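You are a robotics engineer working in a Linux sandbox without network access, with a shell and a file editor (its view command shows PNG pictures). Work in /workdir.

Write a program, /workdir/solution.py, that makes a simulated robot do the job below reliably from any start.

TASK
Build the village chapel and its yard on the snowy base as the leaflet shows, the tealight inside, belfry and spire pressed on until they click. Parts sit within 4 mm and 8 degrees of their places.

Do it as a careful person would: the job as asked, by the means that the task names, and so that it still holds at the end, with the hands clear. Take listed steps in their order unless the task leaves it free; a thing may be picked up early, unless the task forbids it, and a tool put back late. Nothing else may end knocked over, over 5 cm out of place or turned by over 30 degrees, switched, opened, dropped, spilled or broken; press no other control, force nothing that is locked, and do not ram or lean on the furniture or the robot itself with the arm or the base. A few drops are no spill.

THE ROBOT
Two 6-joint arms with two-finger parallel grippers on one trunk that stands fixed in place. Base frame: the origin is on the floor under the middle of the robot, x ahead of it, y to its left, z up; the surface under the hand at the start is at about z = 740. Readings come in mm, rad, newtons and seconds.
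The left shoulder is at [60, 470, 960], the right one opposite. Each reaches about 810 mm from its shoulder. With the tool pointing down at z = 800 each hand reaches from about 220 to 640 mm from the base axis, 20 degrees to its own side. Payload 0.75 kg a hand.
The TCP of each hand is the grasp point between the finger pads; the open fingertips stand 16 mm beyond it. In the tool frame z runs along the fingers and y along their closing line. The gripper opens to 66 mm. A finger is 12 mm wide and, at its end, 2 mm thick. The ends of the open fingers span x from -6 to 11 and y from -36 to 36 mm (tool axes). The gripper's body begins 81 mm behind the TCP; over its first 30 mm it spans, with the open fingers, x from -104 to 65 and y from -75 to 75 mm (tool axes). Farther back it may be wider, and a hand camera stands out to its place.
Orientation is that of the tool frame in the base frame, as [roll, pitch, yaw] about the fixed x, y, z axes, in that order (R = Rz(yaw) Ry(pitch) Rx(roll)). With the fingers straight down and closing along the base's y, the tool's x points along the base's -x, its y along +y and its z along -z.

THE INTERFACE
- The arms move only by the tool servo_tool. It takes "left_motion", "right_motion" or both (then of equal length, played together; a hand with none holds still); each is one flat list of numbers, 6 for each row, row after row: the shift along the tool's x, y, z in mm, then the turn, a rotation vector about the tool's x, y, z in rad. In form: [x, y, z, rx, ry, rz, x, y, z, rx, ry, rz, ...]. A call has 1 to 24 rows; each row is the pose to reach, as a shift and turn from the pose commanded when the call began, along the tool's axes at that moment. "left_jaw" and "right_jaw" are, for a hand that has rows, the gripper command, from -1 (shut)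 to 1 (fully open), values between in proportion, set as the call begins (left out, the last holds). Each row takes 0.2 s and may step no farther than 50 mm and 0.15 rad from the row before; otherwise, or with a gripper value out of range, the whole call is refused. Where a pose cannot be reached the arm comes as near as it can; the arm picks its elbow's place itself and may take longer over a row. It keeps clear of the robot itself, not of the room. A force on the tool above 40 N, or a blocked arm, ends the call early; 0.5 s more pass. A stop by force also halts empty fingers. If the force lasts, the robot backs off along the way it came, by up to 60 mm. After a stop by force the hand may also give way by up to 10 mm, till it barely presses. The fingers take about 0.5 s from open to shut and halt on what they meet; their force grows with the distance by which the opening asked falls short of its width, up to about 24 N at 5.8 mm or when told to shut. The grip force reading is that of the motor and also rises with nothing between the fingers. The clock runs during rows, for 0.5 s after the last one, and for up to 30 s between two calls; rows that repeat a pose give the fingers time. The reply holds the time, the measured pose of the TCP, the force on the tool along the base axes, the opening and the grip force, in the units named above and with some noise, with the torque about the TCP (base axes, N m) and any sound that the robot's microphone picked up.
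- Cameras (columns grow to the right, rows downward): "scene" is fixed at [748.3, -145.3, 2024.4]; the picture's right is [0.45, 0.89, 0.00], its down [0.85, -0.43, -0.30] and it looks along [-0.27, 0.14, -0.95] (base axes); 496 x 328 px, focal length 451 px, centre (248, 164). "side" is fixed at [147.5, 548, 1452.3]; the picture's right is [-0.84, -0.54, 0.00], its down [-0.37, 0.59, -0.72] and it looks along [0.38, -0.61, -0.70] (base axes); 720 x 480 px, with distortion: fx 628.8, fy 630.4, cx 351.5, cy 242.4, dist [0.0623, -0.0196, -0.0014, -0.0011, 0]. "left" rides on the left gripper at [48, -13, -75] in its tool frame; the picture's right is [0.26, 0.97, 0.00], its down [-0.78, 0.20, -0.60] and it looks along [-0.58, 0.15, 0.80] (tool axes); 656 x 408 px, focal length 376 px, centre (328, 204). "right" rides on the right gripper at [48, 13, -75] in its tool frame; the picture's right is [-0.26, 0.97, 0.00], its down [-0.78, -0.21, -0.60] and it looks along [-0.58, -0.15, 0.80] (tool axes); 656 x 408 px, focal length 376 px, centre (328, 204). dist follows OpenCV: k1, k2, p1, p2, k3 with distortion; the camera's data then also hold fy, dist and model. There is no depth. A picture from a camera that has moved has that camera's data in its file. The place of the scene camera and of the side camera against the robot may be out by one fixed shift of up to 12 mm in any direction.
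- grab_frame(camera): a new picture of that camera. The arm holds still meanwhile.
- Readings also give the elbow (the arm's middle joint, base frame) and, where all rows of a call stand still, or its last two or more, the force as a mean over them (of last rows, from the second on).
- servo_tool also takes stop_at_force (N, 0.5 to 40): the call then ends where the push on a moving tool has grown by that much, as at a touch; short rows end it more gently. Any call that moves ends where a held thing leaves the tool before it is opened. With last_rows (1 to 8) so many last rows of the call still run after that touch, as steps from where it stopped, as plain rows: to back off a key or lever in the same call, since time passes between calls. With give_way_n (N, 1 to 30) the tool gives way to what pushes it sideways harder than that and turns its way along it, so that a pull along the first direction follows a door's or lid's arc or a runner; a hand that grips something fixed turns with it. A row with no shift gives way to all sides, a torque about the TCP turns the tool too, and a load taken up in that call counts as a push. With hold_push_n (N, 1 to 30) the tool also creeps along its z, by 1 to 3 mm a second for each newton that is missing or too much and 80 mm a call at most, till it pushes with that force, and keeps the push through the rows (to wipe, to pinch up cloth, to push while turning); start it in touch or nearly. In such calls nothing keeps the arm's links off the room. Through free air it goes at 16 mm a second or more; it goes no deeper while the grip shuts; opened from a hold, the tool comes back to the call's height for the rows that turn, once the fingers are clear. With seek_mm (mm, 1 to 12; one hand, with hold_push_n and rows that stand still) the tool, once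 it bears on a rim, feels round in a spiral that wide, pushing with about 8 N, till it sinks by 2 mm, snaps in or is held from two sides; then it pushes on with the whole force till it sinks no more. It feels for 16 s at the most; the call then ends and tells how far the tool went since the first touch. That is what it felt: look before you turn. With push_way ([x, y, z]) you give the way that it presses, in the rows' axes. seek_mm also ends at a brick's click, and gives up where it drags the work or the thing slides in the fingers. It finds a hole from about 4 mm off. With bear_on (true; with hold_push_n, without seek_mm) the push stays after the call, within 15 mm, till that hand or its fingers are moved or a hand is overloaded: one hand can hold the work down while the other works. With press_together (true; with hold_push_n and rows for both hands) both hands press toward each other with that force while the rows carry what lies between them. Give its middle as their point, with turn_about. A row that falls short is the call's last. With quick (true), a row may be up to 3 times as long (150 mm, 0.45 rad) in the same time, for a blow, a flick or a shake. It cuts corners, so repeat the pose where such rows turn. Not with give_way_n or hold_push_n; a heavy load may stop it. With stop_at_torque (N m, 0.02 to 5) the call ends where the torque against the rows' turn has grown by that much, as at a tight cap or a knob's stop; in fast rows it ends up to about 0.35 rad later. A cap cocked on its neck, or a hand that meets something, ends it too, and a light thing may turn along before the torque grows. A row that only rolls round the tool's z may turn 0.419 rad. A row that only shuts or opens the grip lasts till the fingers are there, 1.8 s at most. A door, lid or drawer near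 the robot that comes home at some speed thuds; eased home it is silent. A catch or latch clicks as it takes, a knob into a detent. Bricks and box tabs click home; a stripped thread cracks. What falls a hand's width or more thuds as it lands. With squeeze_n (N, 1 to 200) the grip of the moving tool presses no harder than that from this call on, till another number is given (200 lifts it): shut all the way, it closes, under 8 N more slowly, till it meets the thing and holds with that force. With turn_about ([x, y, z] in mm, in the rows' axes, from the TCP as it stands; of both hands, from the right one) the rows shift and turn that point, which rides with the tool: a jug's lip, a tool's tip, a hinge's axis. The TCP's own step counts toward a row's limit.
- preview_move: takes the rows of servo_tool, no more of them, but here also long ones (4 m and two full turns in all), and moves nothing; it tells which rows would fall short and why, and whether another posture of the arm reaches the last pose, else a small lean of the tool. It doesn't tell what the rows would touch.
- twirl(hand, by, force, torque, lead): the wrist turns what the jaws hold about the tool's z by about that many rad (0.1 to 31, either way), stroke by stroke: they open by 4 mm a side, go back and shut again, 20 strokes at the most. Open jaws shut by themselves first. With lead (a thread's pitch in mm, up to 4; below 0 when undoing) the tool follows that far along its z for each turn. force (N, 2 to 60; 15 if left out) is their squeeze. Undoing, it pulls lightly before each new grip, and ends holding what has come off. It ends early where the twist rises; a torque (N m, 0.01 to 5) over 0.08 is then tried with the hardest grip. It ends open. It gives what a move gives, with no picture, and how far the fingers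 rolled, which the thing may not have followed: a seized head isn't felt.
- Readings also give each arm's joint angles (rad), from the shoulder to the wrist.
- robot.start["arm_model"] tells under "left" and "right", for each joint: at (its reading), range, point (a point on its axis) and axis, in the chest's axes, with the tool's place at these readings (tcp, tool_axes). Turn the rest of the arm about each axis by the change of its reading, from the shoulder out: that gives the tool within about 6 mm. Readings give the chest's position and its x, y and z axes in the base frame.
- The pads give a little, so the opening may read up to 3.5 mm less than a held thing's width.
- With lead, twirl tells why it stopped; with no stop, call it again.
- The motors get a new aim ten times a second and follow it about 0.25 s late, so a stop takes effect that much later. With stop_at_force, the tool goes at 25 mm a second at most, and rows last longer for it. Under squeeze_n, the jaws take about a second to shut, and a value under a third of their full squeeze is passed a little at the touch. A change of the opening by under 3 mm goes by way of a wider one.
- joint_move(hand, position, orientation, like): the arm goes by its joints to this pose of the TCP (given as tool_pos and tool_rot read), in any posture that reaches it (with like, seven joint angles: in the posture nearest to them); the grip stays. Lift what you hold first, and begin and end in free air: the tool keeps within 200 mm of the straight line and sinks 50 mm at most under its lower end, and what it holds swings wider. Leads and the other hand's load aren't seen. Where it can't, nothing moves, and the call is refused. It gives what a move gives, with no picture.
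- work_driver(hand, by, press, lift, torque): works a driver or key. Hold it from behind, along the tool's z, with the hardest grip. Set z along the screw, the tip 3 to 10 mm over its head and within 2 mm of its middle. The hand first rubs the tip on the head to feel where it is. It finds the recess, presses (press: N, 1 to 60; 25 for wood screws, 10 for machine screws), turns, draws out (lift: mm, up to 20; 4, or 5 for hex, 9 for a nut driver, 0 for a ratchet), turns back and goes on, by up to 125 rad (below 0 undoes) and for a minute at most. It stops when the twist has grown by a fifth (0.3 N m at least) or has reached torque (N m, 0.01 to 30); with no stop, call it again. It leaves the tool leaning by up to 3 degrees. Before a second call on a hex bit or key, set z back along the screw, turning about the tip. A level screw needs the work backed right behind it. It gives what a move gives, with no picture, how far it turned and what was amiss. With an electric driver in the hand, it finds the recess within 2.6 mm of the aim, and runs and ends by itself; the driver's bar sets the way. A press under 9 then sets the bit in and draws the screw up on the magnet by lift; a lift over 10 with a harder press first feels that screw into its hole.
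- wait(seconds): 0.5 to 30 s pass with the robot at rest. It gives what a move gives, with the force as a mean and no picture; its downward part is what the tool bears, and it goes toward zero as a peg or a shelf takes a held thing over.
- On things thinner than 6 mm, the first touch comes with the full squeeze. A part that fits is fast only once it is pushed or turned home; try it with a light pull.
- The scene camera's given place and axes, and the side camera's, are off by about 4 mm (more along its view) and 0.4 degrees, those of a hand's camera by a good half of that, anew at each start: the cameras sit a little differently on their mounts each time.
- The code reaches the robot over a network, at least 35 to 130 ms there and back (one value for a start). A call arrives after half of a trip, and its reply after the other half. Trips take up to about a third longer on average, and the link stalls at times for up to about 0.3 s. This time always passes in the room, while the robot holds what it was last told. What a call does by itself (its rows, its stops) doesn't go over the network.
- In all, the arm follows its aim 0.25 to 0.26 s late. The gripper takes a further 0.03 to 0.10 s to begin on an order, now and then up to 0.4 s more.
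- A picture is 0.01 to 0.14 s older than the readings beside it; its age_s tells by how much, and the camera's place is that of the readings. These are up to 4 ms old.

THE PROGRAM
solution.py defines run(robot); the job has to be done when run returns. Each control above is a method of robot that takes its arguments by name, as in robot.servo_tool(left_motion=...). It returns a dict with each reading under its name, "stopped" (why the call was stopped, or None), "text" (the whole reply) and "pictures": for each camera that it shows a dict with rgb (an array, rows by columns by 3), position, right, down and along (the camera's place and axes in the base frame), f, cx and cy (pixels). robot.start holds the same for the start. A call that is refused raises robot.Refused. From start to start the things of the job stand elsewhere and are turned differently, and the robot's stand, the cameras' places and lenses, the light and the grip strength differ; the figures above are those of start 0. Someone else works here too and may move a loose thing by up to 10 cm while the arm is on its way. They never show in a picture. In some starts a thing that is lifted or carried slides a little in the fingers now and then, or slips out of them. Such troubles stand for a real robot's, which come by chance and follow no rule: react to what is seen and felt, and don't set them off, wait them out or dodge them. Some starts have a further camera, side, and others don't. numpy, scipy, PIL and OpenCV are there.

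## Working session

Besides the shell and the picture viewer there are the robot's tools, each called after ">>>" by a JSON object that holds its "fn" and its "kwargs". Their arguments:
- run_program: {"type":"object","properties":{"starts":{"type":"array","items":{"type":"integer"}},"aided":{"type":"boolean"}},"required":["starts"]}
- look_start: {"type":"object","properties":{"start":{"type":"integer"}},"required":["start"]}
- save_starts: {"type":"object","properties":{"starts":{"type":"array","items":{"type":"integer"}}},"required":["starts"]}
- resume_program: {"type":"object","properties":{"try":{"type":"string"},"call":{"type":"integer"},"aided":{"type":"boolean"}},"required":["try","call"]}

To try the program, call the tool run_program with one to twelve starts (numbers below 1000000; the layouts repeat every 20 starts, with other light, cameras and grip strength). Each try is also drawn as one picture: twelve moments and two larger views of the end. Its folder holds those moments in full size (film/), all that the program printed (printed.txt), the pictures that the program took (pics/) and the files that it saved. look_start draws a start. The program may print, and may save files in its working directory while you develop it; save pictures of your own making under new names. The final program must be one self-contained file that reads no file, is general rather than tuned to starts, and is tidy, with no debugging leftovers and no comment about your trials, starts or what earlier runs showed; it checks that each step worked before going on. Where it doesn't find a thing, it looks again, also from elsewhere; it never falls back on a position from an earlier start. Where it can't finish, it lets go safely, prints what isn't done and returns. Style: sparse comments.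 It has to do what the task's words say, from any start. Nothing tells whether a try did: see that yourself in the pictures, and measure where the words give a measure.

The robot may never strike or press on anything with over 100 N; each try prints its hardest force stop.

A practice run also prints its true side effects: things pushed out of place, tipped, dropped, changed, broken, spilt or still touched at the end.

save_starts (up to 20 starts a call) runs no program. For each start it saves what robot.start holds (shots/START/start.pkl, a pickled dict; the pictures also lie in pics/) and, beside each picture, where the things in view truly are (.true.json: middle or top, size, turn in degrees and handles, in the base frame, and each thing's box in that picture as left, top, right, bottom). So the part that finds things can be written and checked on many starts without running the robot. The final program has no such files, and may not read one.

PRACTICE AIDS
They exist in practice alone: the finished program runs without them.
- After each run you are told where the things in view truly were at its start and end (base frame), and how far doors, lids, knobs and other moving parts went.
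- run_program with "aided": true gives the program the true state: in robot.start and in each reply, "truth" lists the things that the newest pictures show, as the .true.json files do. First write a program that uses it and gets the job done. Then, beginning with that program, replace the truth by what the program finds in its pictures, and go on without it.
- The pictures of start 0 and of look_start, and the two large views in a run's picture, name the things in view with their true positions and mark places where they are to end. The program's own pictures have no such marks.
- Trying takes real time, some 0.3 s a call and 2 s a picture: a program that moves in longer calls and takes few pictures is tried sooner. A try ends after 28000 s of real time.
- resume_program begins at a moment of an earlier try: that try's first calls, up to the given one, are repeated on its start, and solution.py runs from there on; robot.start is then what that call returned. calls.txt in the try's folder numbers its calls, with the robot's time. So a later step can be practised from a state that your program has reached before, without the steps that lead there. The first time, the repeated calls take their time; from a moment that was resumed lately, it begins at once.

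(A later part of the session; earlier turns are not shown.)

```bash
cd /workdir && cat src/d_parts.py src/f_arm.py
```

```text
# ---------------------------------------------------------------- the kit
# Parts have z = 0 at their lowest point; the base, rack and strip have it at their top.

CHAPEL_X, TAB = -20, 10
GABLE_SLOTS = {"door gable": -12, "window gable": 62}
FENCE_SLOTS = [(-113, -42, 90), (-72, -82, 0), (40, -82, 0), (113, -42, 90)]
HOLES = {"tree 1": (-106, 65), "tree 2": (96, 16), "tall tree": (80, 68), "lantern": (-72, -46), "snowman": (50, -40)}
RACKED = ["fence 1", "fence 2", "fence 3", "fence 4", "wall 1", "wall 2", "door gable", "window gable"]
LINED_UP = ["snowman", "tree 1", "tree 2", "lantern", "tall tree"]
RECESS, EAVES, RIDGE, BELFRY = 11.0, 44.8, 76.5, 32.1
TOP, BOTH = (1,), (0, 1)


def base_shape():
    marks = [(rect(CHAPEL_X, y, 50.6, 5.6), HOLE, TOP) for y in GABLE_SLOTS.values()]
    marks += [(rect(x, y, *((4.6, 56.6) if a else (56.6, 4.6))), HOLE, TOP) for x, y, a in FENCE_SLOTS]
    marks += [(disc(x, y, 3.1, 12), HOLE, TOP) for x, y in HOLES.values()]
    marks += [(rect(CHAPEL_X, -31 - 18 * i, 26, 14), STONE, TOP) for i in range(4)]
    marks += [(disc(CHAPEL_X, 25, 18.3, 32), SHADE, TOP)]
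    return ([Prism(rect(0, 0, 250, 190), -14.7, 0, SNOW, marks=marks, side=SHADE, step=6),
             Prism(rect(0, 0, 254, 194), -20, -14.7, WOOD, step=12)], [block((-127, 127), (-97, 97), (-20, 0))])


def board_shape(w, h):
    return [Prism(rect(0, 0, w, h), -16.4, 0, WOOD, step=6)], [block((-w / 2, w / 2), (-h / 2, h / 2), (-16.4, 0))]


def leaflet_shape():
    lean = turn(EX, 60)
    return ([Prism(rect(0, 152, 420, 297), -2, 0, PAPER, lean, step=10)],
            [np.maximum(apply(lean, block((-215, 215), (0, 305), (-20, 2))), [-215, -5, 0])])


def plate(poly, half, paint, marks=(), more=()):
    return ([Prism(poly, -half, half, paint, UPRIGHT, marks), *more],
            [np.array([(x, y, z) for x, z in poly for y in (-half, half)], float)])


def gable_shape(marks):
    return plate(mirrored([(25, 0), (25, TAB), (50, TAB), (50, 65.2), (40.3, 74.8), (40.3, 42.1), (34, 42.1),
                           (34, 81.2), (0, 115.2)]), 2.5, BLUE, marks)


def window(y, r):
    return [(disc(0, y, r, 20), WHITE, BOTH), (disc(0, y, r - 2.2, 20), GOLD, BOTH)]


def wall_shape():
    marks = [(arch(x, 13.6 + t, 46.1 - t, 9.7 - t), paint, BOTH) for x in (-16, 16) for t, paint in ((0, WHITE), (2.2, GOLD))]
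    return plate(mirrored([(34, 0), (34, 32.7), (40.2, 32.7), (40.2, 0), (50, 0), (50, 63.7)]), 2.5, BLUE, marks)


def fence_shape():
    poly = [(-28, 0), (28, 0)]
    for x in (24, 12, 0, -12, -24):
        poly += [(x + 4, 13)] * (x < 24) + [(x + 4, 36.7), (x, 41.6), (x - 4, 36.7)] + [(x - 4, 13)] * (x > -24)
    return plate(poly, 2, WHITE, more=[Prism(rect(0, 29.3, 50, 4.6), -1.7, 1.7, WHITE, UPRIGHT)])


def peg(z, height):
    return [(3.8, z, WOOD), (3.8, z + height - 2.6, WOOD), (2.8, z + height, WOOD), (0, z + height, WOOD)]


def roof_shape():
    slabs = mirrored([(0, 60.2), (61, 0), (63.9, 3.3), (0, 67)])
    ridge = mirrored([(0, 64.3), (7.6, 61.1), (7.6, RIDGE)])
    return ([Prism(slabs, -56, 56, SNOW, UPRIGHT, step=4), Prism(ridge, -55.5, 55.5, RED, UPRIGHT), Lathe(peg(RIDGE, 12.5))],
            [np.array([(x, y, z) for x, z in poly for y in (-56, 56)], float) for poly in (slabs, ridge)]
            + [rounded((4, RIDGE), (4, RIDGE + 12.5))])


def belfry_shape():
    windows = [Prism(arch(0, 12.2, 27.9, 3.5), 13.4, 14.15, BLUE, turn(EZ, a) @ UPRIGHT) for a in range(0, 360, 60)]
    return ([Lathe([(0, 0, WAX), (14, 0, WAX), (14, BELFRY, WHITE)] + peg(BELFRY, 10))] + windows,
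            [rounded((14, 0), (14, BELFRY)), rounded((4, BELFRY), (4, BELFRY + 11))])


def figure(stem, paint, rows, *hulls):
    return [Lathe([(0, 0, stem), (2.75, 0, stem), (2.75, TAB, paint)] + rows)], [rounded(*rows) for rows in hulls]


def tree_shape(paint, low, r, z, top):
    rows = [(7.3, TAB, WOOD), (7.3, 17, paint), (low, 19.5, paint), (r, z, paint), (1.9, top, paint), (0, top, paint)]
    return figure(WOOD, WOOD, rows, [(3, 0), (r, 20), (r, z), (2, top)])


def ball(r, z, a0, a1, n):
    return [(r * np.cos(a), z + r * np.sin(a), WHITE) for a in np.linspace(a0, a1, n) * DEG]


SHAPES = {
    "base": base_shape(), "rack": board_shape(116, 311), "strip": board_shape(280, 40), "leaflet": leaflet_shape(),
    "door gable": gable_shape([(arch(0, TAB, 60.4, 15.2), WHITE, BOTH), (arch(0, TAB, 57, 12), RED, BOTH)] + window(80.2, 10.2)),
    "window gable": gable_shape(window(60.1, 19.3)),
    "wall": wall_shape(), "fence": fence_shape(), "roof": roof_shape(), "belfry": belfry_shape(),
    "tealight": ([Lathe([(0, 0, WAX), (17.9, 0, WAX), (17.9, 23.2, WHITE), (2.5, 23.2, GOLD), (4.5, 29, GOLD),
                         (0.8, 42, GOLD), (0, 42, GOLD)])], [rounded((18, 0), (18, 24)), rounded((4.5, 24), (3, 42))]),
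    "spire": ([Lathe([(0, 0, GOLD), (15.9, 0, GOLD), (15.9, 11.2, GOLD), (5.9, 28.1, GOLD), (0.6, 54, GOLD), (0, 54, GOLD)])],
              [rounded((15.7, 0), (15.7, 11.7), (5.8, 29)), rounded((5.8, 29), (1, 55))]),
    "lantern": figure(BLACK, BLACK, [(6.4, TAB, BLACK), (6.4, 15.9, BLACK), (2.4, 23.4, BLACK), (2.4, 64.1, GOLD),
                                     (6.6, 64.1, GOLD), (8.4, 77.9, BLACK), (8.5, 77.9, BLACK), (0.3, 87.4, BLACK)],
                      [(3, 0), (6.4, 10), (6.4, 16), (3, 64)], [(6.6, 64), (8.5, 78), (1, 87.4)]),
    "snowman": figure(WOOD, WHITE, ball(13.4, 23.6, -66, 52, 8)[:-1] + [(8.9, 34.2, RED), (8.9, 37.2, RED)]
                      + ball(9.5, 42.3, -30, 40, 5)[:-1] + [(6.5, 49.4, BLACK), (8.7, 49.4, BLACK), (8.7, 50.6, BLACK),
                                                           (5.7, 50.6, BLACK), (5.7, 60.4, BLACK), (0, 60.4, BLACK)],
                      [(3, 0), (13.4, 20), (13.4, 27), (9, 36)], [(9, 36), (9.5, 42), (8.7, 51)], [(5.7, 51), (5.7, 60.4)]),
    "tree": tree_shape(GREEN, 11.2, 15.9, 25.6, 70), "tall tree": tree_shape(TINSEL, 14.6, 18.1, 26.5, 100),
}


def kind(name):
    return name.rstrip(" 1234")


def finger_hulls():
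    blade = np.vstack([block((-0.7, 8.3), (0, 1.5), (15, 15)), block((-24.3, 20.7), (6, 23.9), (-40, -40))])
    knuckle = [(18.8 + x, y, z - 52.2) for x, z in disc(0, 0, 10.6, 8) for y in (5.7, 25.6)]
    knuckle = np.vstack([knuckle, block((-25.5, 18.5), (5.7, 24), (-64, -40)), block((-18, 20), (-1, 20), (-81, -70))])
    return [[Hull(blade * [1, s, 1], FINGER, traced=-20), Hull(knuckle * [1, s, 1], HIDDEN)] for s in (1, -1)]


def palm_hulls(sign):
    bracket = [(x, y, z) for x, z in ((-101, -97), (-113, -120), (-70, -144), (-57, -120), (-30, -142), (-30, -124))
               for y in (-24, 24)]
    return [Hull(points, HIDDEN) for points in (block((-26, 36), (-75, 75), (-110, -81)), np.array(bracket, float),
                                                block((-34, 34), (-32, 32), (-220, -105)),
                                                block((47, 65), (4 * sign, 25 * sign), (-92, -77)))]


FINGERS = finger_hulls()
LIMBS = [Hull(block((-42, 42), (-42, 42), (-30, UPPER + 30)), HIDDEN), Hull(block((-34, 34), (-38, 38), (-30, FORE + 20)), HIDDEN)]
FURNITURE = [Hull(block((230, 1000), (-900, 900), (600, TABLE_Z))), Hull(block((-300, 185), (-700, 700), (600, 840))),
             Hull(block((500, 1000), (-900, -430), (600, 900)))]

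STORES = {**{name: ("rack", pose((0, 39 * i - 136.5, -10.3))) for i, name in enumerate(RACKED)},
          **{name: ("strip", pose((60 * i - 120, 0, -10.3))) for i, name in enumerate(LINED_UP)}}
SUPPORTS = {"belfry": "roof", "spire": "belfry"}
PLACES = {  # on the base, or on the part's support
    "tealight": pose((CHAPEL_X, 25, -RECESS)), "roof": pose((CHAPEL_X, 25, EAVES)),
    "belfry": pose((0, 0, RIDGE)), "spire": pose((0, 0, BELFRY)),
    "wall 1": pose((CHAPEL_X + 37, 25, 0)) @ turn(EZ, 90), "wall 2": pose((CHAPEL_X - 37, 25, 0)) @ turn(EZ, 90),
    **{name: pose((CHAPEL_X, y, -TAB)) for name, y in GABLE_SLOTS.items()},
    **{name: pose((x, y, -TAB)) for name, (x, y) in HOLES.items()},
    **{f"fence {4 - i}": pose((x, y, -TAB)) @ turn(EZ, a) for i, (x, y, a) in enumerate(FENCE_SLOTS)},
}


# ---------------------------------------------------------------- arms

ARM_DOUBT = np.r_[0.02, 0.02, 0.025, 0.05, 0.045, 0.05, 7, 7, 4]
SLACK = spread(0.5, 0.5, 0.5, 0.12, 0.12, 0.12)
SAG = np.array([0, -23.6, -6.0, 0, 0, 0]) / 1000
PLAY = np.array([3.0, 20.5, 7.5, 2.5, 3.5, 4.0]) / 1000
JITTER = spread(0.45, 0.45, 0.45, 0.16, 0.16, 0.16)
OPEN = 66.0


def limb_frame(a, b, side):
    z = (b - a) / norm(b - a)
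    return pose(a, np.array([np.cross(side, z), side, z]).T)


class Arm:
    """One arm: where it truly is, and how to bring it somewhere in spite of its friction."""

    def __init__(self, world, robot, side):
        self.world, self.robot, self.side, self.chain = world, robot, side, Chain(side)
        world.arms[side] = self
        self.cols = world.allot(self, 15)
        self.error = np.zeros(15)  # joint offsets, shift of the shoulder, slack at the tool
        world.P[self.cols, self.cols] = np.diag(np.r_[ARM_DOUBT, SLACK] ** 2)
        mount = turn(EZ, 15 * self.chain.sign) @ pose((50, 0, -75)) @ turn(EY, -37) @ turn(EZ, 90)
        self.camera = Frame(world, "camera", self, mount, spread(2.2, 2.2, 2.2, 0.25, 0.25, 0.25))
        self.fingers, self.palm = [Finger(self, 1), Finger(self, -1)], palm_hulls(self.chain.sign)
        self.clouds = [np.vstack([h.cloud(step) for h, step in hulls]) for hulls in (
            zip(FINGERS[0], (4.5, 8)), [(h, 14) for h in self.palm], [(LIMBS[0], 35)], [(LIMBS[1], 25)])]
        self.q = self.chain.read(robot.start, side)
        self.command, self.grip, self.caution = self.q.copy(), None, 45
        self.friction = np.r_[SAG, PLAY]  # middles and half widths of the joints' dead bands
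        self.friction_doubt = np.diag(np.r_[0.002, 0.008, 0.008, 0.002, 0.003, 0.002, 0.2 * PLAY] ** 2)
        self.sample = Picture(robot.start["pictures"][side])
        self.note(robot.start)

    def known(self):
        return True

    def state(self):
        return self.error

    def correct(self, state, d):
        self.error, self.now = state + d, None

    def pose(self, q=None):
        if q is not None:
            return pose(self.error[6:9]) @ nudge(self.chain.tool(q + self.error[:6]), self.error[9:])
        if self.now is None:
            self.now = self.pose(self.q)
        return self.now

    def jacobian(self):
        J = np.zeros((6, len(self.world.P)))
        J[:, self.cols] = np.c_[self.chain.jacobian(self.q + self.error[:6]),
                                np.vstack([self.pose()[:3, :3].T, np.zeros((3, 3))]), np.eye(6)]
        return J

    def solve(self, T, near=None):
        """The readings at which the tool is truly at T, or None."""
        q = self.chain.solve(pose(-self.error[6:9]) @ T @ inv(nudge(np.eye(4), self.error[9:])), near)
        if q is None:
            return None
        within = np.clip(q - self.error[:6], Q_LOW, Q_HIGH)
        return within if norm(within + self.error[:6] - q) < 0.012 else None

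    def links(self, q):
        _, points, axes = self.chain.joints(q + self.error[:6])
        points = points + self.error[6:9]
        return limb_frame(points[1], points[2], axes[1]), limb_frame(points[2], points[4], axes[2])

    def limbs(self):
        return [(self.palm, self.pose())] + [([h], T) for h, T in zip(LIMBS, self.links(self.q))]

    def other(self):
        return self.world.arms[SIDES[self.side == "left"]]

    def note(self, reading):
        q = self.chain.read(reading, self.side)
        keep = min(0.975, np.exp(-norm(q - self.q) / 0.5))
        k = slice(self.cols.start + 9, self.cols.stop)
        self.world.P[k] *= keep
        self.world.P[:, k] *= keep
        self.world.P[k, k] += np.diag((1 - keep ** 2) * SLACK ** 2)
        self.error = self.error * np.r_[np.ones(9), np.full(6, keep)]
        self.q, self.now = q, None
        self.gap = reading[self.side + "_finger_gap"]

    def heard(self, reply):
        for arm in self.world.arms.values():
            arm.note(reply)
        self.reply = reply
        self.world.sounds += str(reply.get("heard", ""))

    def anchor(self):
        """Make the commanded pose a known one."""
        command = self.pushed(self.q)
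        T = self.chain.tool(command)
        try:
            self.heard(self.robot.joint_move(hand=self.side, position=T[:3, 3].tolist(),
                                             orientation=Rotation.from_matrix(T[:3, :3]).as_euler("xyz").tolist(),
                                             like=np.insert(self.q, 2, 0).tolist()))
            self.command = command
        except self.robot.Refused:
            self.ease()

    def send(self, commands, jaw=None, **options):
        """Command these joint angles in turn; False if the robot stopped short."""
        rows = []
        for a, b in zip([self.command] + commands, commands):
            pace = np.array([self.chain.jacobian(a + (b - a) * s) @ (b - a) for s in np.linspace(0, 1, 5)])
            n = int(max(norm(pace[:, :3]).max() / 45, norm(pace[:, 3:]).max() / 0.13, abs(b - a).max() / 0.2)) + 1
            rows += [a + (b - a) * (i + 1) / n for i in range(n)]
        if jaw is not None:
            options[self.side + "_jaw"] = float(np.clip(jaw / 33 - 1, -1, 1))
        for i in range(0, len(rows), 24):
            T = self.chain.tool(self.command)
            motion = np.ravel([between(T, self.chain.tool(q)) for q in rows[i:i + 24]])
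            self.heard(self.robot.servo_tool(**{self.side + "_motion": motion.tolist()}, **options))
            self.command = rows[i:i + 24][-1]
            if self.reply["stopped"]:
                self.command = self.q.copy()
                self.friction_doubt[:6, :6] += np.eye(6) * 0.01 ** 2
                return False
        return True

    def pushed(self, q, ways=0):
        """The command that brings the joints to q as they turn these ways; the shoulder's band grows with the reach."""
        reach = norm(self.chain.joints(q)[1][4, :2] - self.chain.shoulder[:2]) - 450
        middle, half = self.friction.reshape(2, 6) + np.outer([-0.062, 0.028], np.eye(6)[1]) * reach / 1000
        return q + middle + ways * half

    def jitter(self):
        """Covariance of the scatter in the motors' aims."""
        A = np.linalg.pinv(self.chain.jacobian(self.q)) * JITTER
        return A @ A.T + np.eye(6) * 0.0007 ** 2

    def aims(self, path):
        """Commands that take the joints along a path, and how far each turns in its last direction."""
        least, last, run, commands = 0.4 * np.sqrt(np.diag(self.jitter())), self.q, np.zeros(6), []
        for q in path:
            turns = abs(q - last) > least
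            run = np.where(turns, q - last + run * (run * (q - last) > 0), run)
            last = np.where(turns, q, last)
            commands.append(self.pushed(q, np.sign(run)))
        return commands, run

    def follow(self, path, free=True, **options):
        before, (commands, run) = self.q, self.aims(path)
        if not self.send(commands + commands[-1:], **options):
            return False
        moved = min(norm(self.q - before), 0.6)
        self.friction_doubt[:6, :6] += np.diag((0.0002 + moved * np.array([2, 9, 12, 3, 4, 3]) / 1000) ** 2)
        self.friction_doubt[:6, :6] += 0.02 * self.jitter()
        k = np.flatnonzero(abs(run) > 1.3 * np.sqrt(np.diag(self.jitter())))
        if free and len(k):
            H, P = np.c_[np.eye(6), np.diag(np.sign(run))][k], self.friction_doubt
            gain = P @ H.T @ np.linalg.inv(H @ P @ H.T + self.jitter()[np.ix_(k, k)])
            self.friction = self.friction + gain @ (path[-1] - self.q)[k]
            self.friction[6:] = np.clip(self.friction[6:], 0.3 * PLAY, 1.8 * PLAY)
            self.friction_doubt = P - gain @ H @ P
        return True

    def line(self, T, step, start=None):
        """Readings along the straight way to T, or None."""
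        start = self.pose() if start is None else start
        d = between(start, T)
        n = int(max(norm(d[:3]) / step, norm(d[3:]) / (step / 250))) + 1
        path = [self.q]
        for i in range(n):
            path.append(self.solve(nudge(start, d * (i + 1) / n), path[-1]))
            if path[-1] is None:
                return None
        return path[1:]

    def slide(self, T, step=12, **options):
        path = self.line(T, step)
        return path is not None and self.follow(path, **options)

    def settle(self, T, within=0.7, tries=3, point=np.zeros(3)):
        """Bring the tool to T, till a point of it is that near to where it should be."""
        for _ in range(tries):
            d = between(self.pose(), T)
            if norm(d[:3] + np.cross(d[3:], point)) < within and norm(d[3:]) < within / 80:
                return True
            if not self.slide(T):
                return False
        return True

    def ease(self):
        """Stop pushing."""
        return self.send([self.pushed(self.q)] * 2)

    def set_jaw(self, gap, **options):
        return self.send([self.pushed(self.q)] * 4, jaw=gap, **options)

    def picture(self):
        reply = self.robot.grab_frame(camera=self.side)
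        self.world.sounds += str(reply.get("heard", ""))
        return Picture(reply["pictures"][self.side])
```

```bash
cd /workdir && cat src/e_world.py && cat dev/hooks.py && cat dev/slides.py && cat dev/env.py
```

```text
# ---------------------------------------------------------------- where things are

def needed(body):
    """The share of a body's edges that a picture must show."""
    return {"base": 0.7, "rack": 0.6, "strip": 0.55, "tall tree": 0.4}.get(body.kind, 0.45)


def spread(x, y, z, rx, ry, rz):
    """Standard deviations of a pose, from mm and degrees."""
    return np.array([x, y, z, rx * DEG, ry * DEG, rz * DEG])


def lattice(*axes):
    return np.stack(np.meshgrid(*axes, indexing="ij"), -1).reshape(-1, len(axes))


class Frame:
    """A body or camera, posed against a parent, with six entries in the common estimate."""

    def __init__(self, world, name, parent=None, T=None, sd=np.zeros(6)):
        self.world, self.name, self.kind = world, name, kind(name)
        self.solids, hulls = SHAPES.get(self.kind, ([], []))
        self.hulls = [Hull(points) for points in hulls]
        self.cols = world.allot(self, 6)
        self.put(parent, T, sd)

    def put(self, parent, T, sd):
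        self.parent, self.T = parent, T
        self.world.P[self.cols] = self.world.P[:, self.cols] = 0
        self.loosen(sd)

    def loosen(self, sd, about=np.eye(4)):
        """Allow for an unseen shift and turn about a frame that is given in this one."""
        A = carried(inv(about)) * sd
        self.world.P[self.cols, self.cols] += A @ A.T

    def may_slide(self, mm, degrees):
        self.loosen(spread(mm, mm, 0, 0, 0, degrees), pose(R=self.pose()[:3, :3].T))

    def attach(self, parent):
        """Change the parent, and keep the pose and what is known of it."""
        T, J = self.pose(), self.jacobian()
        if parent is not None:
            T = inv(parent.pose()) @ T
            J = J - carried(T) @ parent.jacobian()
        A = np.eye(len(self.world.P))
        A[self.cols] = J
        self.world.P = A @ self.world.P @ A.T
        self.parent, self.T = parent, T

    def known(self):
        return self.T is not None and (self.parent is None or self.parent.known())

    def root(self):
        """The arm that bears this, if any."""
        return self.parent.root() if isinstance(self.parent, Frame) else self.parent

    def pose(self):
        return self.T if self.parent is None else self.parent.pose() @ self.T

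    def corners(self):
        return np.vstack([h.box for h in self.hulls])

    def middle(self):
        return apply(self.pose(), (self.corners().min(0) + self.corners().max(0)) / 2)

    def resting(self, tilt):
        """The pose in which it lies on the table, with its middle over the origin, when tilted by so much."""
        box = apply(turn(EY, tilt), self.corners())
        return pose((-(box[:, 0].min() + box[:, 0].max()) / 2, 0, TABLE_Z - box[:, 2].min())) @ turn(EY, tilt)

    def jacobian(self):
        J = np.zeros((6, len(self.world.P))) if self.parent is None else carried(self.T) @ self.parent.jacobian()
        J[:, self.cols] += np.eye(6)
        return J

    def against(self, other, at=np.eye(4)):
        """How a frame in this one moves against another body, with turns as mm at a finger's length."""
        J = carried(at) @ self.jacobian() - carried(inv(other.pose()) @ self.pose() @ at) @ other.jacobian()
        return J * np.array([1, 1, 1, 30, 30, 30])[:, None]

    def state(self):
        return self.T

    def correct(self, state, d):
        self.T = None if state is None else nudge(state, d)


class Finger:
    kind = "finger"

    def __init__(self, arm, sign):
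        self.arm, self.sign, self.solids = arm, sign, FINGERS[sign < 0]

    def offset(self):
        return pose((0, self.sign * self.arm.gap / 2, 0))

    def pose(self):
        return self.arm.pose() @ self.offset()

    def jacobian(self):
        return carried(self.offset()) @ self.arm.jacobian()


class View:
    """The edges of some bodies in one picture, as functions of a whitened change u of the estimate."""

    def __init__(self, world, pic, camera, bodies):
        self.world, self.pic, self.bodies, self.frames = world, pic, bodies, [camera] + bodies
        A = np.vstack([f.jacobian() for f in self.frames])
        self.misfit = np.concatenate([spread(*[0.03] * 3, *[0.01] * 3)] + [
            spread(0.25, 0.25, 0.5, 1.2, 1.2, 0.1) if "tree" in b.kind else spread(*[0.1] * 3, *[0.12] * 3) for b in bodies]) ** 2
        self.L = np.linalg.cholesky(A @ world.P @ A.T + np.diag(self.misfit))
        self.white = np.linalg.inv(self.L).T
        self.gain = world.P @ A.T @ self.white
        self.before = [f.state() for f in world.frames]
        self.u = np.zeros(len(A))
        self.poses = [f.pose() for f in self.frames]

    def move(self, u):
        self.u = u
        self.world.correct(self.gain @ u, self.before)
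        extra = (self.misfit * (self.white @ u)).reshape(-1, 6)
        self.poses = [nudge(f.pose(), d) for f, d in zip(self.frames, extra)]

    def edges(self, most=220):
        items = [(b.solids, T) for b, T in zip(self.bodies, self.poses[1:])] + self.world.scenery(self.bodies)
        return Edges(self.pic, self.poses[0], items, range(len(self.bodies)), most)

    def points(self, E):
        """The edge points in the camera's frame, and how they move with u."""
        Xc, ways = np.zeros((len(E.X), 3)), np.zeros((len(E.X), 3, len(self.u)))
        for i, T in enumerate(self.poses[1:]):
            k, M, L = E.owner == i, inv(self.poses[0]) @ T, self.L[6 * i + 6:6 * i + 12]
            Xc[k] = apply(M, E.X[k])
            ways[k] = M[:3, :3] @ (L[:3] + np.cross(L[3:].T, E.X[k, None]).transpose(0, 2, 1))
        return Xc, ways - self.L[:3] - np.cross(self.L[3:6].T, Xc[:, None]).transpose(0, 2, 1)

    def pixels(self, E):
        Xc, ways = self.points(E)
        G = self.pic.f / Xc[:, 2:, None] * (ways[:, :2] - Xc[:, :2, None] / Xc[:, 2:, None] * ways[:, 2:])
        return self.pic.project(Xc), G

    def weights(self, E):
        return np.where(E.crease, 0.3, 1) * np.where(E.bristly, 0.12, 1)

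    def lock(self):
        """Search the picture along the estimate's least certain modes; gives the doubt left, in pixels."""
        E = self.edges(120)
        if (~E.crease).sum() < 12:
            return None
        G = self.pixels(E)[1]
        _, size, modes = np.linalg.svd(G.reshape(-1, len(self.u)) / np.sqrt(len(G)), full_matrices=False)
        n = min(3, (size > 1.3).sum())
        if n == 0:
            return size[0]
        step = max(2.0, (np.prod(5.6 * size[:n]) / 50000) ** (1 / n))
        grid = lattice(*[np.arange(-int(2.8 * s / step + 0.5), 2.8 * s / step + 0.5) * step / s for s in size[:n]])
        Xc, ways = self.points(E)
        score = E.agreement(self.pic, Xc, ways @ modes[:n].T, grid) * np.exp(-0.015 * (grid ** 2).sum(1))
        self.move(grid[score.argmax()] @ modes[:n])
        return max(step / 2, size[n])

    def fit(self):
        """Bring the model's edges onto the picture's; gives, for the bodies in view, the share that were met."""
        doubt = self.lock()
        if doubt is None:
            return {}
        reach = np.clip(2.5 * doubt + 1, 2.5, 10)
        while True:
            E = self.edges()
            if (~E.crease).sum() < 12:
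                return {}
            d, quality = E.match(self.pic, E.uv, reach)
            goal = (E.uv * E.across).sum(1) + d
            for _ in range(4):
                uv, G = self.pixels(E)
                r, J = goal - (uv * E.across).sum(1), np.einsum("ni,nij->nj", E.across, G)
                w = quality * (quality > 0.1) * self.weights(E) / (1 + (r / (0.35 * reach)) ** 2) ** 2
                self.H = J.T * w @ J + np.eye(len(self.u))
                self.move(self.u + np.linalg.solve(self.H, J.T * w @ r - self.u))
            if reach <= 2:
                self.met = (quality > 0.12) & (abs(r) < np.where(self.weights(E) < 1, 1.6, 1.0))
                self.E = E
                met = {body: self.met[(E.owner == i) & ~E.crease] for i, body in enumerate(self.bodies)}
                return {body: m.mean() for body, m in met.items() if len(m) >= 12}
            reach = max(2, reach * 0.55)

    def merit(self):
        """How well the first body fits, after a trial that leaves the estimate as it was."""
        met = self.met[self.E.owner == 0] if self.fit() else []
        self.reject()
        return np.sum(met) / (len(met) + 5)

    def promise(self, interest):
        """By how much such a picture would lessen the variance of some rows of the estimate."""
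        E = self.edges(100)
        J = np.einsum("ni,nij->nj", E.across, self.pixels(E)[1])
        one, A = np.eye(len(self.u)), interest @ self.gain
        return np.trace(A @ (one - np.linalg.inv(J.T * (0.4 * self.weights(E)) @ J + one)) @ A.T)

    def accept(self):
        self.world.P -= self.gain @ (np.eye(len(self.u)) - np.linalg.inv(self.H)) @ self.gain.T

    def reject(self):
        self.move(0 * self.u)


class World:
    """One Kalman estimate of the arms' errors, the cameras' mounts and all the bodies."""

    def __init__(self):
        self.P, self.frames, self.arms, self.bodies, self.sounds = np.zeros((0, 0)), [], {}, {}, ""
        for name in ["base", "rack", "strip", "leaflet", "roof", "tealight", "belfry", "spire"] + RACKED + LINED_UP:
            self.bodies[name] = Frame(self, name)
        for name, (board, T) in STORES.items():
            play = (0.4, 0.1, 0.2) if name in RACKED else (0.7, 0.7, 0)
            self[name].put(self[board], T, spread(0.3, 0.3, 0.1, *play))

    def __getitem__(self, name):
        return self.bodies[name]

    def allot(self, frame, n):
        self.frames.append(frame)
        self.P = np.pad(self.P, (0, n))
        return slice(len(self.P) - n, len(self.P))

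    def correct(self, dx, states=None):
        for frame, state in zip(self.frames, states or [f.state() for f in self.frames]):
            frame.correct(state, dx[frame.cols])

    def measure(self, J, error, sd):
        """Take in that J times the change of the estimate is error."""
        K = self.P @ J.T @ np.linalg.inv(J @ self.P @ J.T + np.diag(np.square(sd)))
        self.P -= K @ J @ self.P
        self.P = (self.P + self.P.T) / 2
        self.correct(K @ error)

    def present(self):
        return [b for b in self.bodies.values() if b.known()]

    def carried_by(self, parent):
        return [b for b in self.present() if b.parent is parent]

    def scenery(self, but=()):
        shown = self.present() + [f for arm in self.arms.values() for f in arm.fingers]
        return [(b.solids, b.pose()) for b in shown if b not in but] + [x for arm in self.arms.values() for x in arm.limbs()]

    def reconsider(self, pic, camera, bodies, guesses, margin):
        """Give the first body another of these poses if that fits a picture better by a margin."""
        guesses, merits = [bodies[0].T] + guesses, []
        for guess in guesses:
            bodies[0].T = guess
            merits.append(View(self, pic, camera, bodies).merit() + margin * (not merits))
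        LOG("merits", np.array(merits), "NOTE pivot" * bool(np.argmax(merits)))
        bodies[0].T = guesses[np.argmax(merits)]

    def register(self, pic, camera, bodies, enough=None):
        """Fit bodies to a picture; tells for each one that is in view whether it was met."""
        seen, bodies = {}, list(dict.fromkeys(bodies))
        least = {b: enough if enough and b is bodies[0] else needed(b) for b in bodies}
        while bodies:
            view = View(self, pic, camera, bodies)
            spare = {b: share - least[b] for b, share in view.fit().items()}
            worst = min(spare, key=spare.get, default=None)
            if worst is not None and spare[worst] >= 0:
                view.accept()
                return {**seen, **dict.fromkeys(spare, True)}
            view.reject()
            if worst is None:
                break
            bodies.remove(worst)
            seen[worst] = False
        return seen

    def scan(self, pic, camera, body, box, yaws, tilt, step):
        """The best place for a body, with what it carries, that rests on the table inside a box; and its score."""
        group, T = [body] + self.carried_by(body), camera.pose()
        local = [body.resting(tilt) @ (np.eye(4) if b is body else b.T) for b in group]
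        tile = 0.3 * (T[2, 3] - TABLE_Z)
        mids = [np.linspace(lo, hi, 2 * int((hi - lo) / tile) + 3)[1::2] for lo, hi in box]
        grid = lattice(*[np.arange(lo - m[0], m[0] - lo, step * tile / 0.3 / pic.f) for (lo, _), m in zip(box, mids)])
        best = (0, None)
        for x, y, yaw in lattice(*mids, yaws):
            poses = np.array([pose((x, y, 0)) @ turn(EZ, yaw) @ M for M in local])
            E = Edges(pic, T, [(b.solids, M) for b, M in zip(group, poses)], range(len(group)), 150)
            if (~E.crease).sum() >= 12:
                M = (inv(T) @ poses)[E.owner]
                Xc = np.einsum("nij,nj->ni", M[:, :3, :3], E.X) + M[:, :3, 3]
                score = E.agreement(pic, Xc, np.tile(T[:2, :3].T, (len(Xc), 1, 1)), grid)
                if score.max() > best[0]:
                    best = (score.max(), pose((*grid[score.argmax()], 0)) @ poses[0])
        return best


# ======== dev hooks
import pickle, time, os
np.set_printoptions(suppress=True, precision=2, linewidth=200)
def heading(T): return np.arctan2(T[1, 0], T[0, 0]) / DEG
def slant(T): return np.arccos(np.clip(T[2, 2], -1, 1)) / DEG
_note = Arm.note
def note(s, r): _note(s, r); s.force = np.array(r[s.side + "_wrist_force"])
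Arm.note = note
class Counted:
    def __init__(s, robot, n=0): s._r, s.n, s.Refused, s.start = robot, n, robot.Refused, robot.start
    def __getattr__(s, k):
        def f(**kw):
            s.n += 1; r = getattr(s._r, k)(**kw)
            if r.get('stopped'): LOG('  STOPPED', r['stopped'])
            if r.get('truth'): s.truth = r['truth']
            return r
        return f
RB = None; T0 = time.time(); LOGF = None
def LOG(*a):
    global LOGF
    if LOGF is None: LOGF = open('log.txt', 'w')
    print(f'[{RB.n if RB else 0} {time.time() - T0:.0f}s]', *[round(x, 2) if isinstance(x, float) else x for x in a], file=LOGF, flush=True)
def dump(b):
    w = b.world
    idx = {id(f): i for i, f in enumerate(w.frames)}
    fr = [({k: v for k, v in f.__dict__.items() if k in ('error', 'q', 'command', 'friction', 'friction_doubt', 'gap', 'force')} if isinstance(f, Arm) else
           dict(T=f.T, parent=None if f.parent is None else idx[id(f.parent)], name=f.name)) for f in w.frames]
    import copy
    return copy.deepcopy(dict(P=w.P, frames=fr, n=RB.n if RB else 0, extra={k: v for k, v in b.__dict__.items() if isinstance(v, (list, dict, set, float, int, str)) and k != 'arms'}))
def restore(b, d):
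    w = b.world; w.P = d['P'].copy()
    for f, x in zip(w.frames, d['frames']):
        if isinstance(f, Arm): f.__dict__.update(x); f.now = None; f.caution = 0
        else: f.T, f.parent = x['T'], None if x['parent'] is None else w.frames[x['parent']]
    b.__dict__.update(d['extra'])
def save(b, name): pickle.dump(dump(b), open(f'st_{name}.pkl', 'wb')); LOG('saved', name)
BUILD = None
_init = Builder.__init__
def init(s, robot):
    global BUILD
    _init(s, robot); BUILD = s
Builder.__init__ = init
_pinit = Picture.__init__
def pinit(s, data): _pinit(s, data); s.n = RB.n if RB else 0; s.data = data
Picture.__init__ = pinit
_fit = View.fit
def fit(v):
    if RB is not None:
        os.makedirs('v', exist_ok=True)
        names = [getattr(x, 'name', 'finger') for x in v.bodies]
        k = len([f for f in os.listdir('v') if f.startswith(f'{v.pic.n:04d}') and f.endswith('pkl')])
        tag = f'v/{v.pic.n:04d}_{k}'
        d = dict(v.pic.data); d['rgb'] = cv2.imencode('.png', d['rgb'])[1] if k == 0 else None
        pickle.dump(dict(state=dump(BUILD), pic=d, cam=v.world.frames.index(v.frames[0]), bodies=names), open(tag + '.pkl', 'wb'))
    before = [inv(v.poses[0]) @ T for T in v.poses[1:]]
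    share = _fit(v)
    if RB is not None:
        side = getattr(v.frames[0].parent, 'side', 'scene')
        if not share: LOG('  view', f'{v.pic.n}_{k}', side, names, None)
        else:
            per = [f'{n}:{v.met[(v.E.owner == i) & ~v.E.crease].sum()}/{((v.E.owner == i) & ~v.E.crease).sum()}' for i, n in enumerate(names)]
            LOG('  view', f'{v.pic.n}_{k}', side, ' '.join(per), f'|u| {norm(v.u):.1f} moved', between(before[0], inv(v.poses[0]) @ v.poses[1]) * [1, 1, 1, 57.3, 57.3, 57.3])
            im = (255 * (v.pic.rgb / 255) ** 0.8).astype(np.uint8)[:, :, ::-1].copy()
            for u, m in zip(v.pixels(v.E)[0], v.met): cv2.circle(im, tuple(np.round(u * 8).astype(int)), 5, (0, 255, 0) if m else (255, 0, 255), -1, cv2.LINE_AA, 3)
            cv2.imwrite(tag + '.jpg', im, [cv2.IMWRITE_JPEG_QUALITY, 92])
    return share
View.fit = fit
_follow = Arm.follow
def follow(s, path, *a, **k):
    ok = _follow(s, path, *a, **k)
    LOG('  move', s.side, ok, 'at', s.pose()[:3, 3].round(1), 'miss', s.pose()[:3, 3] - s.pose(path[-1])[:3, 3], 'dq', ((s.q - path[-1]) * 1000).round(0), 'F', s.force, 'gap', s.gap)
    return ok
Arm.follow = follow
_run = run
def run(robot):
    global RB
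    RB = Counted(robot)
    try: (dev if 'dev' in globals() else _run)(RB)
    finally:
        if BUILD: save(BUILD, 'end')
def resumed(robot, path):
    d = pickle.load(open('/workdir/runs/' + path, 'rb')); robot.n = d['n']
    st = pickle.load(open('/workdir/shots/0/start.pkl', 'rb'))
    import glob
    first = {}
    for f in sorted(glob.glob('/workdir/runs/' + path.split('/')[0] + '/first.pkl')): st = pickle.load(open(f, 'rb'))
    now = robot.start; robot.start = st
    pickle.dump(st, open('first.pkl', 'wb'))
    b = Builder(robot); restore(b, d); return b
def fresh(robot):
    pickle.dump(robot.start, open('first.pkl', 'wb')); return Builder(robot)
def foot(b, part, angle=0):
    return between(b.target(part, angle), part.pose()) * [1, 1, 1, 57.3, 57.3, 57.3]
def doubt(b, part):
    J = part.against(b.base); return np.sqrt(np.diag(J @ b.world.P @ J.T))
SENT = []
_send = Arm.send
def send(s, commands, *a, **k):
    q0, c0, t0 = s.q, s.command, getattr(s, 'reply', {}).get('time', 0)
    ok = _send(s, commands, *a, **k); r = s.reply
    SENT.append(dict(n=RB.n, side=s.side, q0=q0, c0=c0, cs=np.array(commands), q=s.q, t=r['time'], F=np.r_[r[s.side + '_wrist_force'], r[s.side + '_torque']], Fm=r.get(s.side + '_mean force'), ok=ok))
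    more = [l for l in r['text'].splitlines() if not l.startswith(('left_', 'right_', 'chest', 'time')) and 'joints allow' not in l]
    odd = {k: v for k, v in r.items() if not k.startswith(('left', 'right', 'chest', 'time', 'text', 'pictures', 'stopped', 'truth'))}
    if more or odd: LOG('  text', more, odd)
    return ok
Arm.send = send
_save = save
def save(b, name): _save(b, name); pickle.dump(SENT, open('sent.pkl', 'wb'))
def resumed_any(robot, pattern):
    """pick the saved state whose arms stand as they do now"""
    import glob
    qs = [Chain(s).read(robot.start, s) for s in SIDES]; best = (9, None)
    for f in glob.glob('/workdir/runs/' + pattern):
        d = pickle.load(open(f, 'rb')); A = [x['q'] for x in d['frames'] if 'q' in x]
        best = min(best, (norm(A[0] - qs[0]) + norm(A[1] - qs[1]), f))
    print('resumed', best)
    return resumed(robot, best[1][len('/workdir/runs/'):])
"""for each carry: change of the part's pose in the hand between the lift and the last view before release"""
exec(open('dev/env.py').read())
b = Builder(Fake(start(0)))
for d in sorted(sum((glob.glob(f'runs/{a}*') for a in sys.argv[1:]),[]), key=lambda d:(d[:8],int(d.split('start')[1]))):
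    rec = {}
    for f in sorted(glob.glob(d + '/v/*_0.pkl')):
        s = pickle.load(open(f, 'rb'))['state']
        for x in s['frames']:
            if 'name' in x and x['name'] != 'camera' and x['parent'] is not None and 'q' in s['frames'][x['parent']]:
                rec.setdefault(x['name'], []).append((int(f[-10:-6]), x['T']))
    out = []
    for name, L in rec.items():
        T0 = L[0][1]; T1 = L[min(3, len(L) - 1)][1]
        pad = apply(inv(T0), PAD); dp = apply(T1, pad) - PAD; dr = logm(T1[:3, :3] @ T0[:3, :3].T) / DEG
        if norm(dp) > 2.0 or norm(dr) > 3: out.append(f'{name}@{L[0][0]} {dp.round(1)} {dr.round(0)}')
    print(d[5:], ' | '.join(out))
import pickle, json, time, sys, glob
for f in sorted(glob.glob('src/*.py')): exec(compile(open(f).read(), f, 'exec'))
exec(open('dev/plot.py').read()); exec(open('dev/show.py').read())
np.set_printoptions(suppress=True, precision=2, linewidth=200)
def heading(T): return np.arctan2(T[1, 0], T[0, 0]) / DEG
def slant(T): return np.arccos(np.clip(T[2, 2], -1, 1)) / DEG
_note = Arm.note
def note(s, r): _note(s, r); s.force = np.array(r[s.side + "_wrist_force"])
Arm.note = note
def truth(s): return json.load(open(f'shots/{s % 20}/pics/000_scene.true.json'))['things']
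def tpose(t, z): return pose((*t['centre'][:2], z)) @ turn(EZ, t['yaw'])
def start(s): return pickle.load(open(f'shots/{s}/start.pkl', 'rb'))
class Fake:
    def __init__(s, st): s.start = st
    Refused = Exception
def LOG(*a): print(*a)
def restore(b, d):
    w = b.world; w.P = d['P'].copy()
    for f, x in zip(w.frames, d['frames']):
        if isinstance(f, Arm): f.__dict__.update(x); f.now = None; f.caution = 0
        else: f.T, f.parent = x['T'], None if x['parent'] is None else w.frames[x['parent']]
    b.__dict__.update(d['extra'])
def state(run, name):
    b = Builder(Fake(pickle.load(open(f'runs/{run}/first.pkl', 'rb')))); restore(b, pickle.load(open(f'runs/{run}/st_{name}.pkl', 'rb'))); return b
def view(run, n, k=0):
    """builder before the fit, picture, camera, bodies"""
    d = pickle.load(open(f'runs/{run}/v/{n:04d}_{k}.pkl', 'rb'))
    b = Builder(Fake(pickle.load(open(f'runs/{run}/first.pkl', 'rb')))); restore(b, d['state'])
    p = d['pic']; p['rgb'] = cv2.imdecode(pickle.load(open(f'runs/{run}/v/{n:04d}_0.pkl', 'rb'))['pic']['rgb'], 1)
    cam = b.world.frames[d['cam']]
    return b, Picture(p), cam, (cam.parent.fingers if d['bodies'][0] == 'finger' else [b.world[x] for x in d['bodies']])
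def rectify(pic, Tcam, Tpart, y, xr, zr, s=10):
    xs, zs = np.arange(xr[0], xr[1], 1 / s), np.arange(zr[1], zr[0], -1 / s)
    X = np.stack([*np.meshgrid(xs, [y], zs, indexing='ij')], -1)[:, 0].transpose(1, 0, 2)
    uv = pic.project(apply(inv(Tcam) @ Tpart, X)).astype(np.float32)
    im = cv2.remap(pic.rgb, uv[..., 0], uv[..., 1], cv2.INTER_CUBIC)
    im = (255 * (np.clip(im, 0, 255) / 255) ** 0.85).astype(np.uint8)[:, :, ::-1].copy()
    for x in range(int(np.ceil(xr[0] / 4)) * 4, int(xr[1]), 4):
        U = int((x - xr[0]) * s); cv2.line(im, (U, 0), (U, 8), (0, 255, 255)); 
        if x % 8 == 0: cv2.putText(im, str(x), (U - 10, 20), 0, 0.4, (0, 255, 255))
    for z in range(int(np.ceil(zr[0] / 4)) * 4, int(zr[1]), 4):
        V = int((zr[1] - z) * s); cv2.line(im, (0, V), (8, V), (0, 255, 255)); cv2.putText(im, str(z), (10, V + 4), 0, 0.4, (0, 255, 255))
    return im
def draw(im, poly, xr, zr, s=10, c=(255, 0, 255)):
    P = np.array([((x - xr[0]) * s, (zr[1] - z) * s) for x, z in poly]); cv2.polylines(im, [np.round(P * 8).astype(np.int32)], True, c, 1, cv2.LINE_AA, 3)
def laid(s, j2=0):
    b = Builder(Fake(start(s))); w = b.world; tr = truth(s); Z = np.zeros(6)
    w['base'].put(None, tpose(tr[0], 760), Z); w['roof'].put(None, tpose(tr[6], 740), Z); w['tealight'].put(None, tpose(tr[1], 740), Z)
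    w['rack'].put(None, tpose(dict(centre=(np.array(tr[7]['centre']) + tr[3]['centre']) / 2, yaw=tr[7]['yaw']), 756.4), Z)
    w['strip'].put(None, tpose(tr[13], 756.4), Z)
    pic = Picture(start(s)['pictures']['scene'])
    w['leaflet'].put(None, w.scan(pic, b.scene, w['leaflet'], ((630, 780), (-150, 200)), np.arange(-110, -69, 4), 1.5)[1], Z)
    w['belfry'].put(None, pose((440, -190, 740)), Z); w['spire'].put(None, pose((440, -265, 740)), Z)
    for a in b.arms: a.caution = 0; a.error[1] = j2; a.q = HOME; a.now = None
    return b
import re, os
_B = {}
def qview(run, n, k=0):
    if 'b' not in _B: _B['b'] = Builder(Fake(start(0)))
    b = _B['b']; d = pickle.load(open(f'runs/{run}/v/{n:04d}_{k}.pkl', 'rb')); restore(b, d['state'])
    p = d['pic']; p['rgb'] = cv2.imdecode(pickle.load(open(f'runs/{run}/v/{n:04d}_0.pkl', 'rb'))['pic']['rgb'], 1)
    cam = b.world.frames[d['cam']]
    return b, Picture(p), cam, (cam.parent.fingers if d['bodies'][0] == 'finger' else [b.world[x] for x in d['bodies']])
def index(pattern):
    """(run, n, k, side, {name: (met, all)}) of all logged views"""
    out = []
    for d in sorted(glob.glob(f'runs/{pattern}*')):
        cnt = {}
        for l in open(d + '/log.txt'):
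            m = re.match(r'\[(\d+) \d+s\]   view (\w+) (.*)', l)
            if m:
                n = int(m[1]); k = cnt[n] = cnt.get(n, -1) + 1
                out.append((d[5:], n, k, m[2], {a.strip(): (int(x), int(y)) for a, x, y in re.findall(r'([a-z][a-z 0-9]*):(\d+)/(\d+)', m[3])}))
    return out
def files(pattern):
    """(run, n, side, names, held, {name: (distance, parent)}) of first fits"""
    cache = f'view/idx_{pattern}.pkl'
    if os.path.exists(cache): return pickle.load(open(cache, 'rb'))
    out = []; b = _B.setdefault('b', Builder(Fake(start(0))))
    for f in sorted(glob.glob(f'runs/{pattern}*/v/*_0.pkl')):
        d = pickle.load(open(f, 'rb')); restore(b, d['state']); cam = b.world.frames[d['cam']]
        if d['bodies'][0] == 'finger' or cam.parent is None: continue
        par = lambda x: 'own' if x.parent is cam.parent else 'held' if isinstance(x.parent, Arm) else getattr(x.parent, 'name', 'table')
        out.append((f.split('/')[1], int(f[-10:-6]), {x: (norm(b.world[x].pose()[:3, 3] - cam.pose()[:3, 3]), par(b.world[x])) for x in d['bodies']}))
    pickle.dump(out, open(cache, 'wb')); return out
def pick(kinds, pattern='022', first=True, parents=None, most=40, seed=0):
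    L = [(r, n) for r, n, c in files(pattern) if any(kind(x) in kinds and (not parents or c[x][1] in parents) for x in list(c)[:1 if first else 9])]
    rs = np.random.RandomState(seed); return [L[i] for i in sorted(rs.permutation(len(L))[:most])]
def fitted(run, n, loosen=0.7):
    b, pic, cam, bodies = qview(run, n); bodies = list(dict.fromkeys(bodies))
    for x in bodies: x.loosen(spread(1, 1, 1, 0.5, 0.5, 0.5) * loosen * (1 if isinstance(x.parent, Arm) else np.array([1, 1, .3, .3, .3, 1])))
    v = View(b.world, pic, cam, bodies); return b, v, v.fit()
def zoom(v, body, size=260, dots=True):
    T = inv(v.poses[0]) @ v.poses[1 + v.bodies.index(body)]
    uv = v.pic.project(apply(T, np.vstack([h.box for h in body.hulls]))); lo = np.clip(uv.min(0) - 8, 0, v.pic.size - 30); hi = np.clip(uv.max(0) + 8, lo + 20, v.pic.size)
    s = size / (hi - lo).max(); M = np.array([[s, 0, -s * lo[0]], [0, s, -s * lo[1]]])
    im = cv2.warpAffine((255 * (v.pic.rgb / 255) ** 0.85).astype(np.uint8)[:, :, ::-1].copy(), M, (size, size), flags=cv2.INTER_CUBIC)
    if dots:
        for u, m, c in zip(v.pixels(v.E)[0], v.met, v.E.crease): cv2.circle(im, tuple(np.round((u - lo) * s * 8).astype(int)), 8 if not c else 4, (0, 255, 0) if m else (255, 0, 255), -1, cv2.LINE_AA, 3)
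    return im
def sheet(views, kinds, cols=6, size=260, dots=True, out='view/m.png'):
    ims = []
    for run, n in views:
        b, v, sh = fitted(run, n)
        body = [x for x in v.bodies if x.kind in kinds][0]
        if body not in sh: continue
        im = zoom(v, body, size, dots); cv2.putText(im, f'{run[9:]}:{n} {sh[body]:.2f}', (3, 13), 0, .45, (0, 255, 255)); ims.append(im)
    cv2.imwrite(out, tile(ims, cols))
def refine(kd, make, views, rounds=2):
    """make(p) -> solids, with p(value[, sd]) marking the parameters"""
    init = []; make(lambda v, sd=1.0: (init.append((v, sd)), v)[1]); x0, sd = np.array(init).T; x = x0.copy()
    def build(x): it = iter(x); return make(lambda v, sd=1.0: next(it))
    for r in range(rounds):
        solids = build(x); moved = [build(x + 1e-4 * e) for e in np.eye(len(x))]
        H, g, shares = np.diag(sd ** -2.), (x0 - x) / sd ** 2, []
        for run, n in views:
            for f in _B.setdefault('b', Builder(Fake(start(0)))).world.bodies.values():
                if f.kind == kd: f.solids = solids
            b, v, sh = fitted(run, n)
            mine = [i for i, f in enumerate(v.bodies) if f.kind == kd and sh.get(f, 0) > 0.35]
            if not mine: continue
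            shares += [sh[v.bodies[i]] for i in mine]
            E = v.edges(400); d, q = E.match(v.pic, E.uv, 2.2); uv, G = v.pixels(E); Ju = np.einsum('ni,nij->nj', E.across, G)
            w = q * (q > 0.1) * v.weights(E) / (1 + (d / 1.0) ** 2) ** 2 / 0.5 ** 2 * 0.3
            def pts(sol):
                X = []
                for i, f in enumerate(v.bodies):
                    for s in (sol if f.kind == kd else f.solids):
                        X.append(apply(inv(v.poses[0]) @ v.poses[i + 1] @ s.frame, s.edges(apply(inv(v.poses[i + 1] @ s.frame), v.poses[0][:3, 3]))[0]))
                return np.vstack(X)
            X0 = pts(solids); Jp = np.zeros((len(d), len(x)))
            for j, m in enumerate(moved):
                X1 = pts(m)
                if X1.shape == X0.shape: Jp[:, j] = ((v.pic.project(X1[E.index]) - v.pic.project(X0[E.index])) * E.across).sum(1) / 1e-4
            A = np.linalg.inv(Ju.T * w @ Ju + np.eye(len(v.u))); B = Jp.T * w @ Ju
            H += Jp.T * w @ Jp - B @ A @ B.T; g += Jp.T * w @ d - B @ A @ (Ju.T * w @ d - v.u)
        x = x + np.linalg.solve(H, g)
        print(kd, len(shares), 'share', np.percentile(shares, [10, 50, 90]))
    print('  ' + '  '.join(f'{a:g}>{b_:.2f}({s:.2f})' for a, b_, s in zip(x0, x, np.sqrt(np.diag(np.linalg.inv(H))))))
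    return x
```

```bash
cd /workdir && timeout 500 python dev/slides.py 038 039 2>&1 | cut -c1-400; ls runs/040*start88* runs/040*start88*/film | head -40; cat runs/040*start88*/printed.txt; sed -n 130,160p runs/040*start88*/calls.txt | cut -c1-260
```

```text
038_start69 window gable@128 [-1.4  0.1 -3.2] [-0.  0.  0.] | lantern@523 [-2.4  0.1 -2.6] [-1. -1.  0.]
038_start71 
038_start72 wall 2@210 [1.3 0.  0.4] [-1. -4.  0.] | tree 2@399 [-1.2  0.1 -3.5] [-1. -1.  0.] | snowman@500 [-1.5 -0.  -1.3] [ 0.  1. -0.]
038_start73 
038_start74 tree 1@344 [ 1.3 -0.1 -1.7] [1. 0. 0.] | lantern@456 [ 0.8 -0.1 -2.9] [ 0. -1. -0.]
038_start75 lantern@445 [ 0.  -0.1 -3. ] [-2. -0.  0.]
038_start76 lantern@432 [-0.2  0.1 -3.2] [-1. -1.  0.]
038_start77 lantern@472 [-0.1 -0.5 -0.3] [ 3.  1. -1.]
039_start69 window gable@127 [-1.3  0.1 -4.1] [-0.  0.  0.]
039_start75 
039_start78 lantern@475 [-0.1  0.3 -0.5] [-4. -0.  1.] | fence 4@684 [0.2 0.2 5. ] [-2. -9. -1.]
039_start79 
039_start80 door gable@109 [ 0.7 -0.1 -2.1] [ 0.  1. -1.] | fence 1@601 [ 2.  -0.1 -2. ] [ 0.  0. -0.]
039_start81 fence 1@566 [ 0.8 -0.4 -3. ] [ 1. -0.  0.] | fence 4@666 [-0.4 -0.   1.9] [ 0. -3. -0.]
runs/040_start88:
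calls.txt
film
film.png
pics
printed.txt
solution.py

runs/040_start88/film:
00_0s.png
01_15s.png
02_42s.png
03_57s.png
04_84s.png
05_110s.png
06_135s.png
07_164s.png
08_195s.png
09_218s.png
10_268s.png
11_303s.png
Stopped, because the wall can't be found. Not in place: wall 1, wall 2, roof, belfry, spire, tree 1, tree 2, tall tree, lantern, snowman, fence 1, fence 2, fence 3, fence 4.
130 220.6 s grab_frame
131 225.3 s servo_tool
132 229.6 s servo_tool
133 229.7 s grab_frame
134 233.3 s servo_tool
135 233.4 s grab_frame
136 234.8 s servo_tool
137 235.8 s servo_tool
138 236.8 s servo_tool
139 236.9 s grab_frame
140 238.5 s servo_tool
141 239.9 s servo_tool
142 241.8 s servo_tool
143 243.2 s servo_tool
144 244.8 s servo_tool
145 250.9 s servo_tool
146 252.1 s servo_tool
147 252.2 s grab_frame
148 257.2 s servo_tool
149 262.5 s servo_tool
150 262.6 s grab_frame
151 267.8 s servo_tool
152 272.8 s servo_tool
153 272.9 s grab_frame
154 275.1 s servo_tool
155 276.5 s servo_tool
156 276.6 s grab_frame
157 278.7 s servo_tool
158 278.8 s grab_frame
159 280.9 s servo_tool
160 281.0 s grab_frame
```

```bash
cd /workdir && ls runs/040_start88/pics | sed -n 1,400p | grep png | tr '\n' ' ' | cut -c1-1800; grep -l "LOST" runs/0*/log.txt 2>/dev/null | head -30
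```

```text
000_left.png 000_right.png 000_scene.png 000_side.png 006_scene.png 009_left.png 011_left.png 014_left.png 016_left.png 020_right.png 023_right.png 026_right.png 028_right.png 032_right.png 035_right.png 037_right.png 042_right.png 050_right.png 055_left.png 057_left.png 058_right.png 061_left.png 065_left.png 066_right.png 069_left.png 070_right.png 077_left.png 079_left.png 084_left.png 091_left.png 096_right.png 098_right.png 099_left.png 102_right.png 106_right.png 107_left.png 110_right.png 111_left.png 116_left.png 119_left.png 123_left.png 129_left.png 132_right.png 134_right.png 135_left.png 142_right.png 143_left.png 145_right.png 148_right.png 149_left.png 153_right.png 154_left.png 157_left.png 160_left.png 164_left.png 173_left.png 176_right.png 180_left.png 183_left.png 185_left.png 187_left.png 190_left.png 193_right.png 195_right.png 197_right.png 200_right.png 
runs/023_start14/log.txt
runs/023_start18/log.txt
runs/031_start63/log.txt
runs/034_start31/log.txt
runs/035_start31/log.txt
```

View /workdir/runs/040_start88/film.png

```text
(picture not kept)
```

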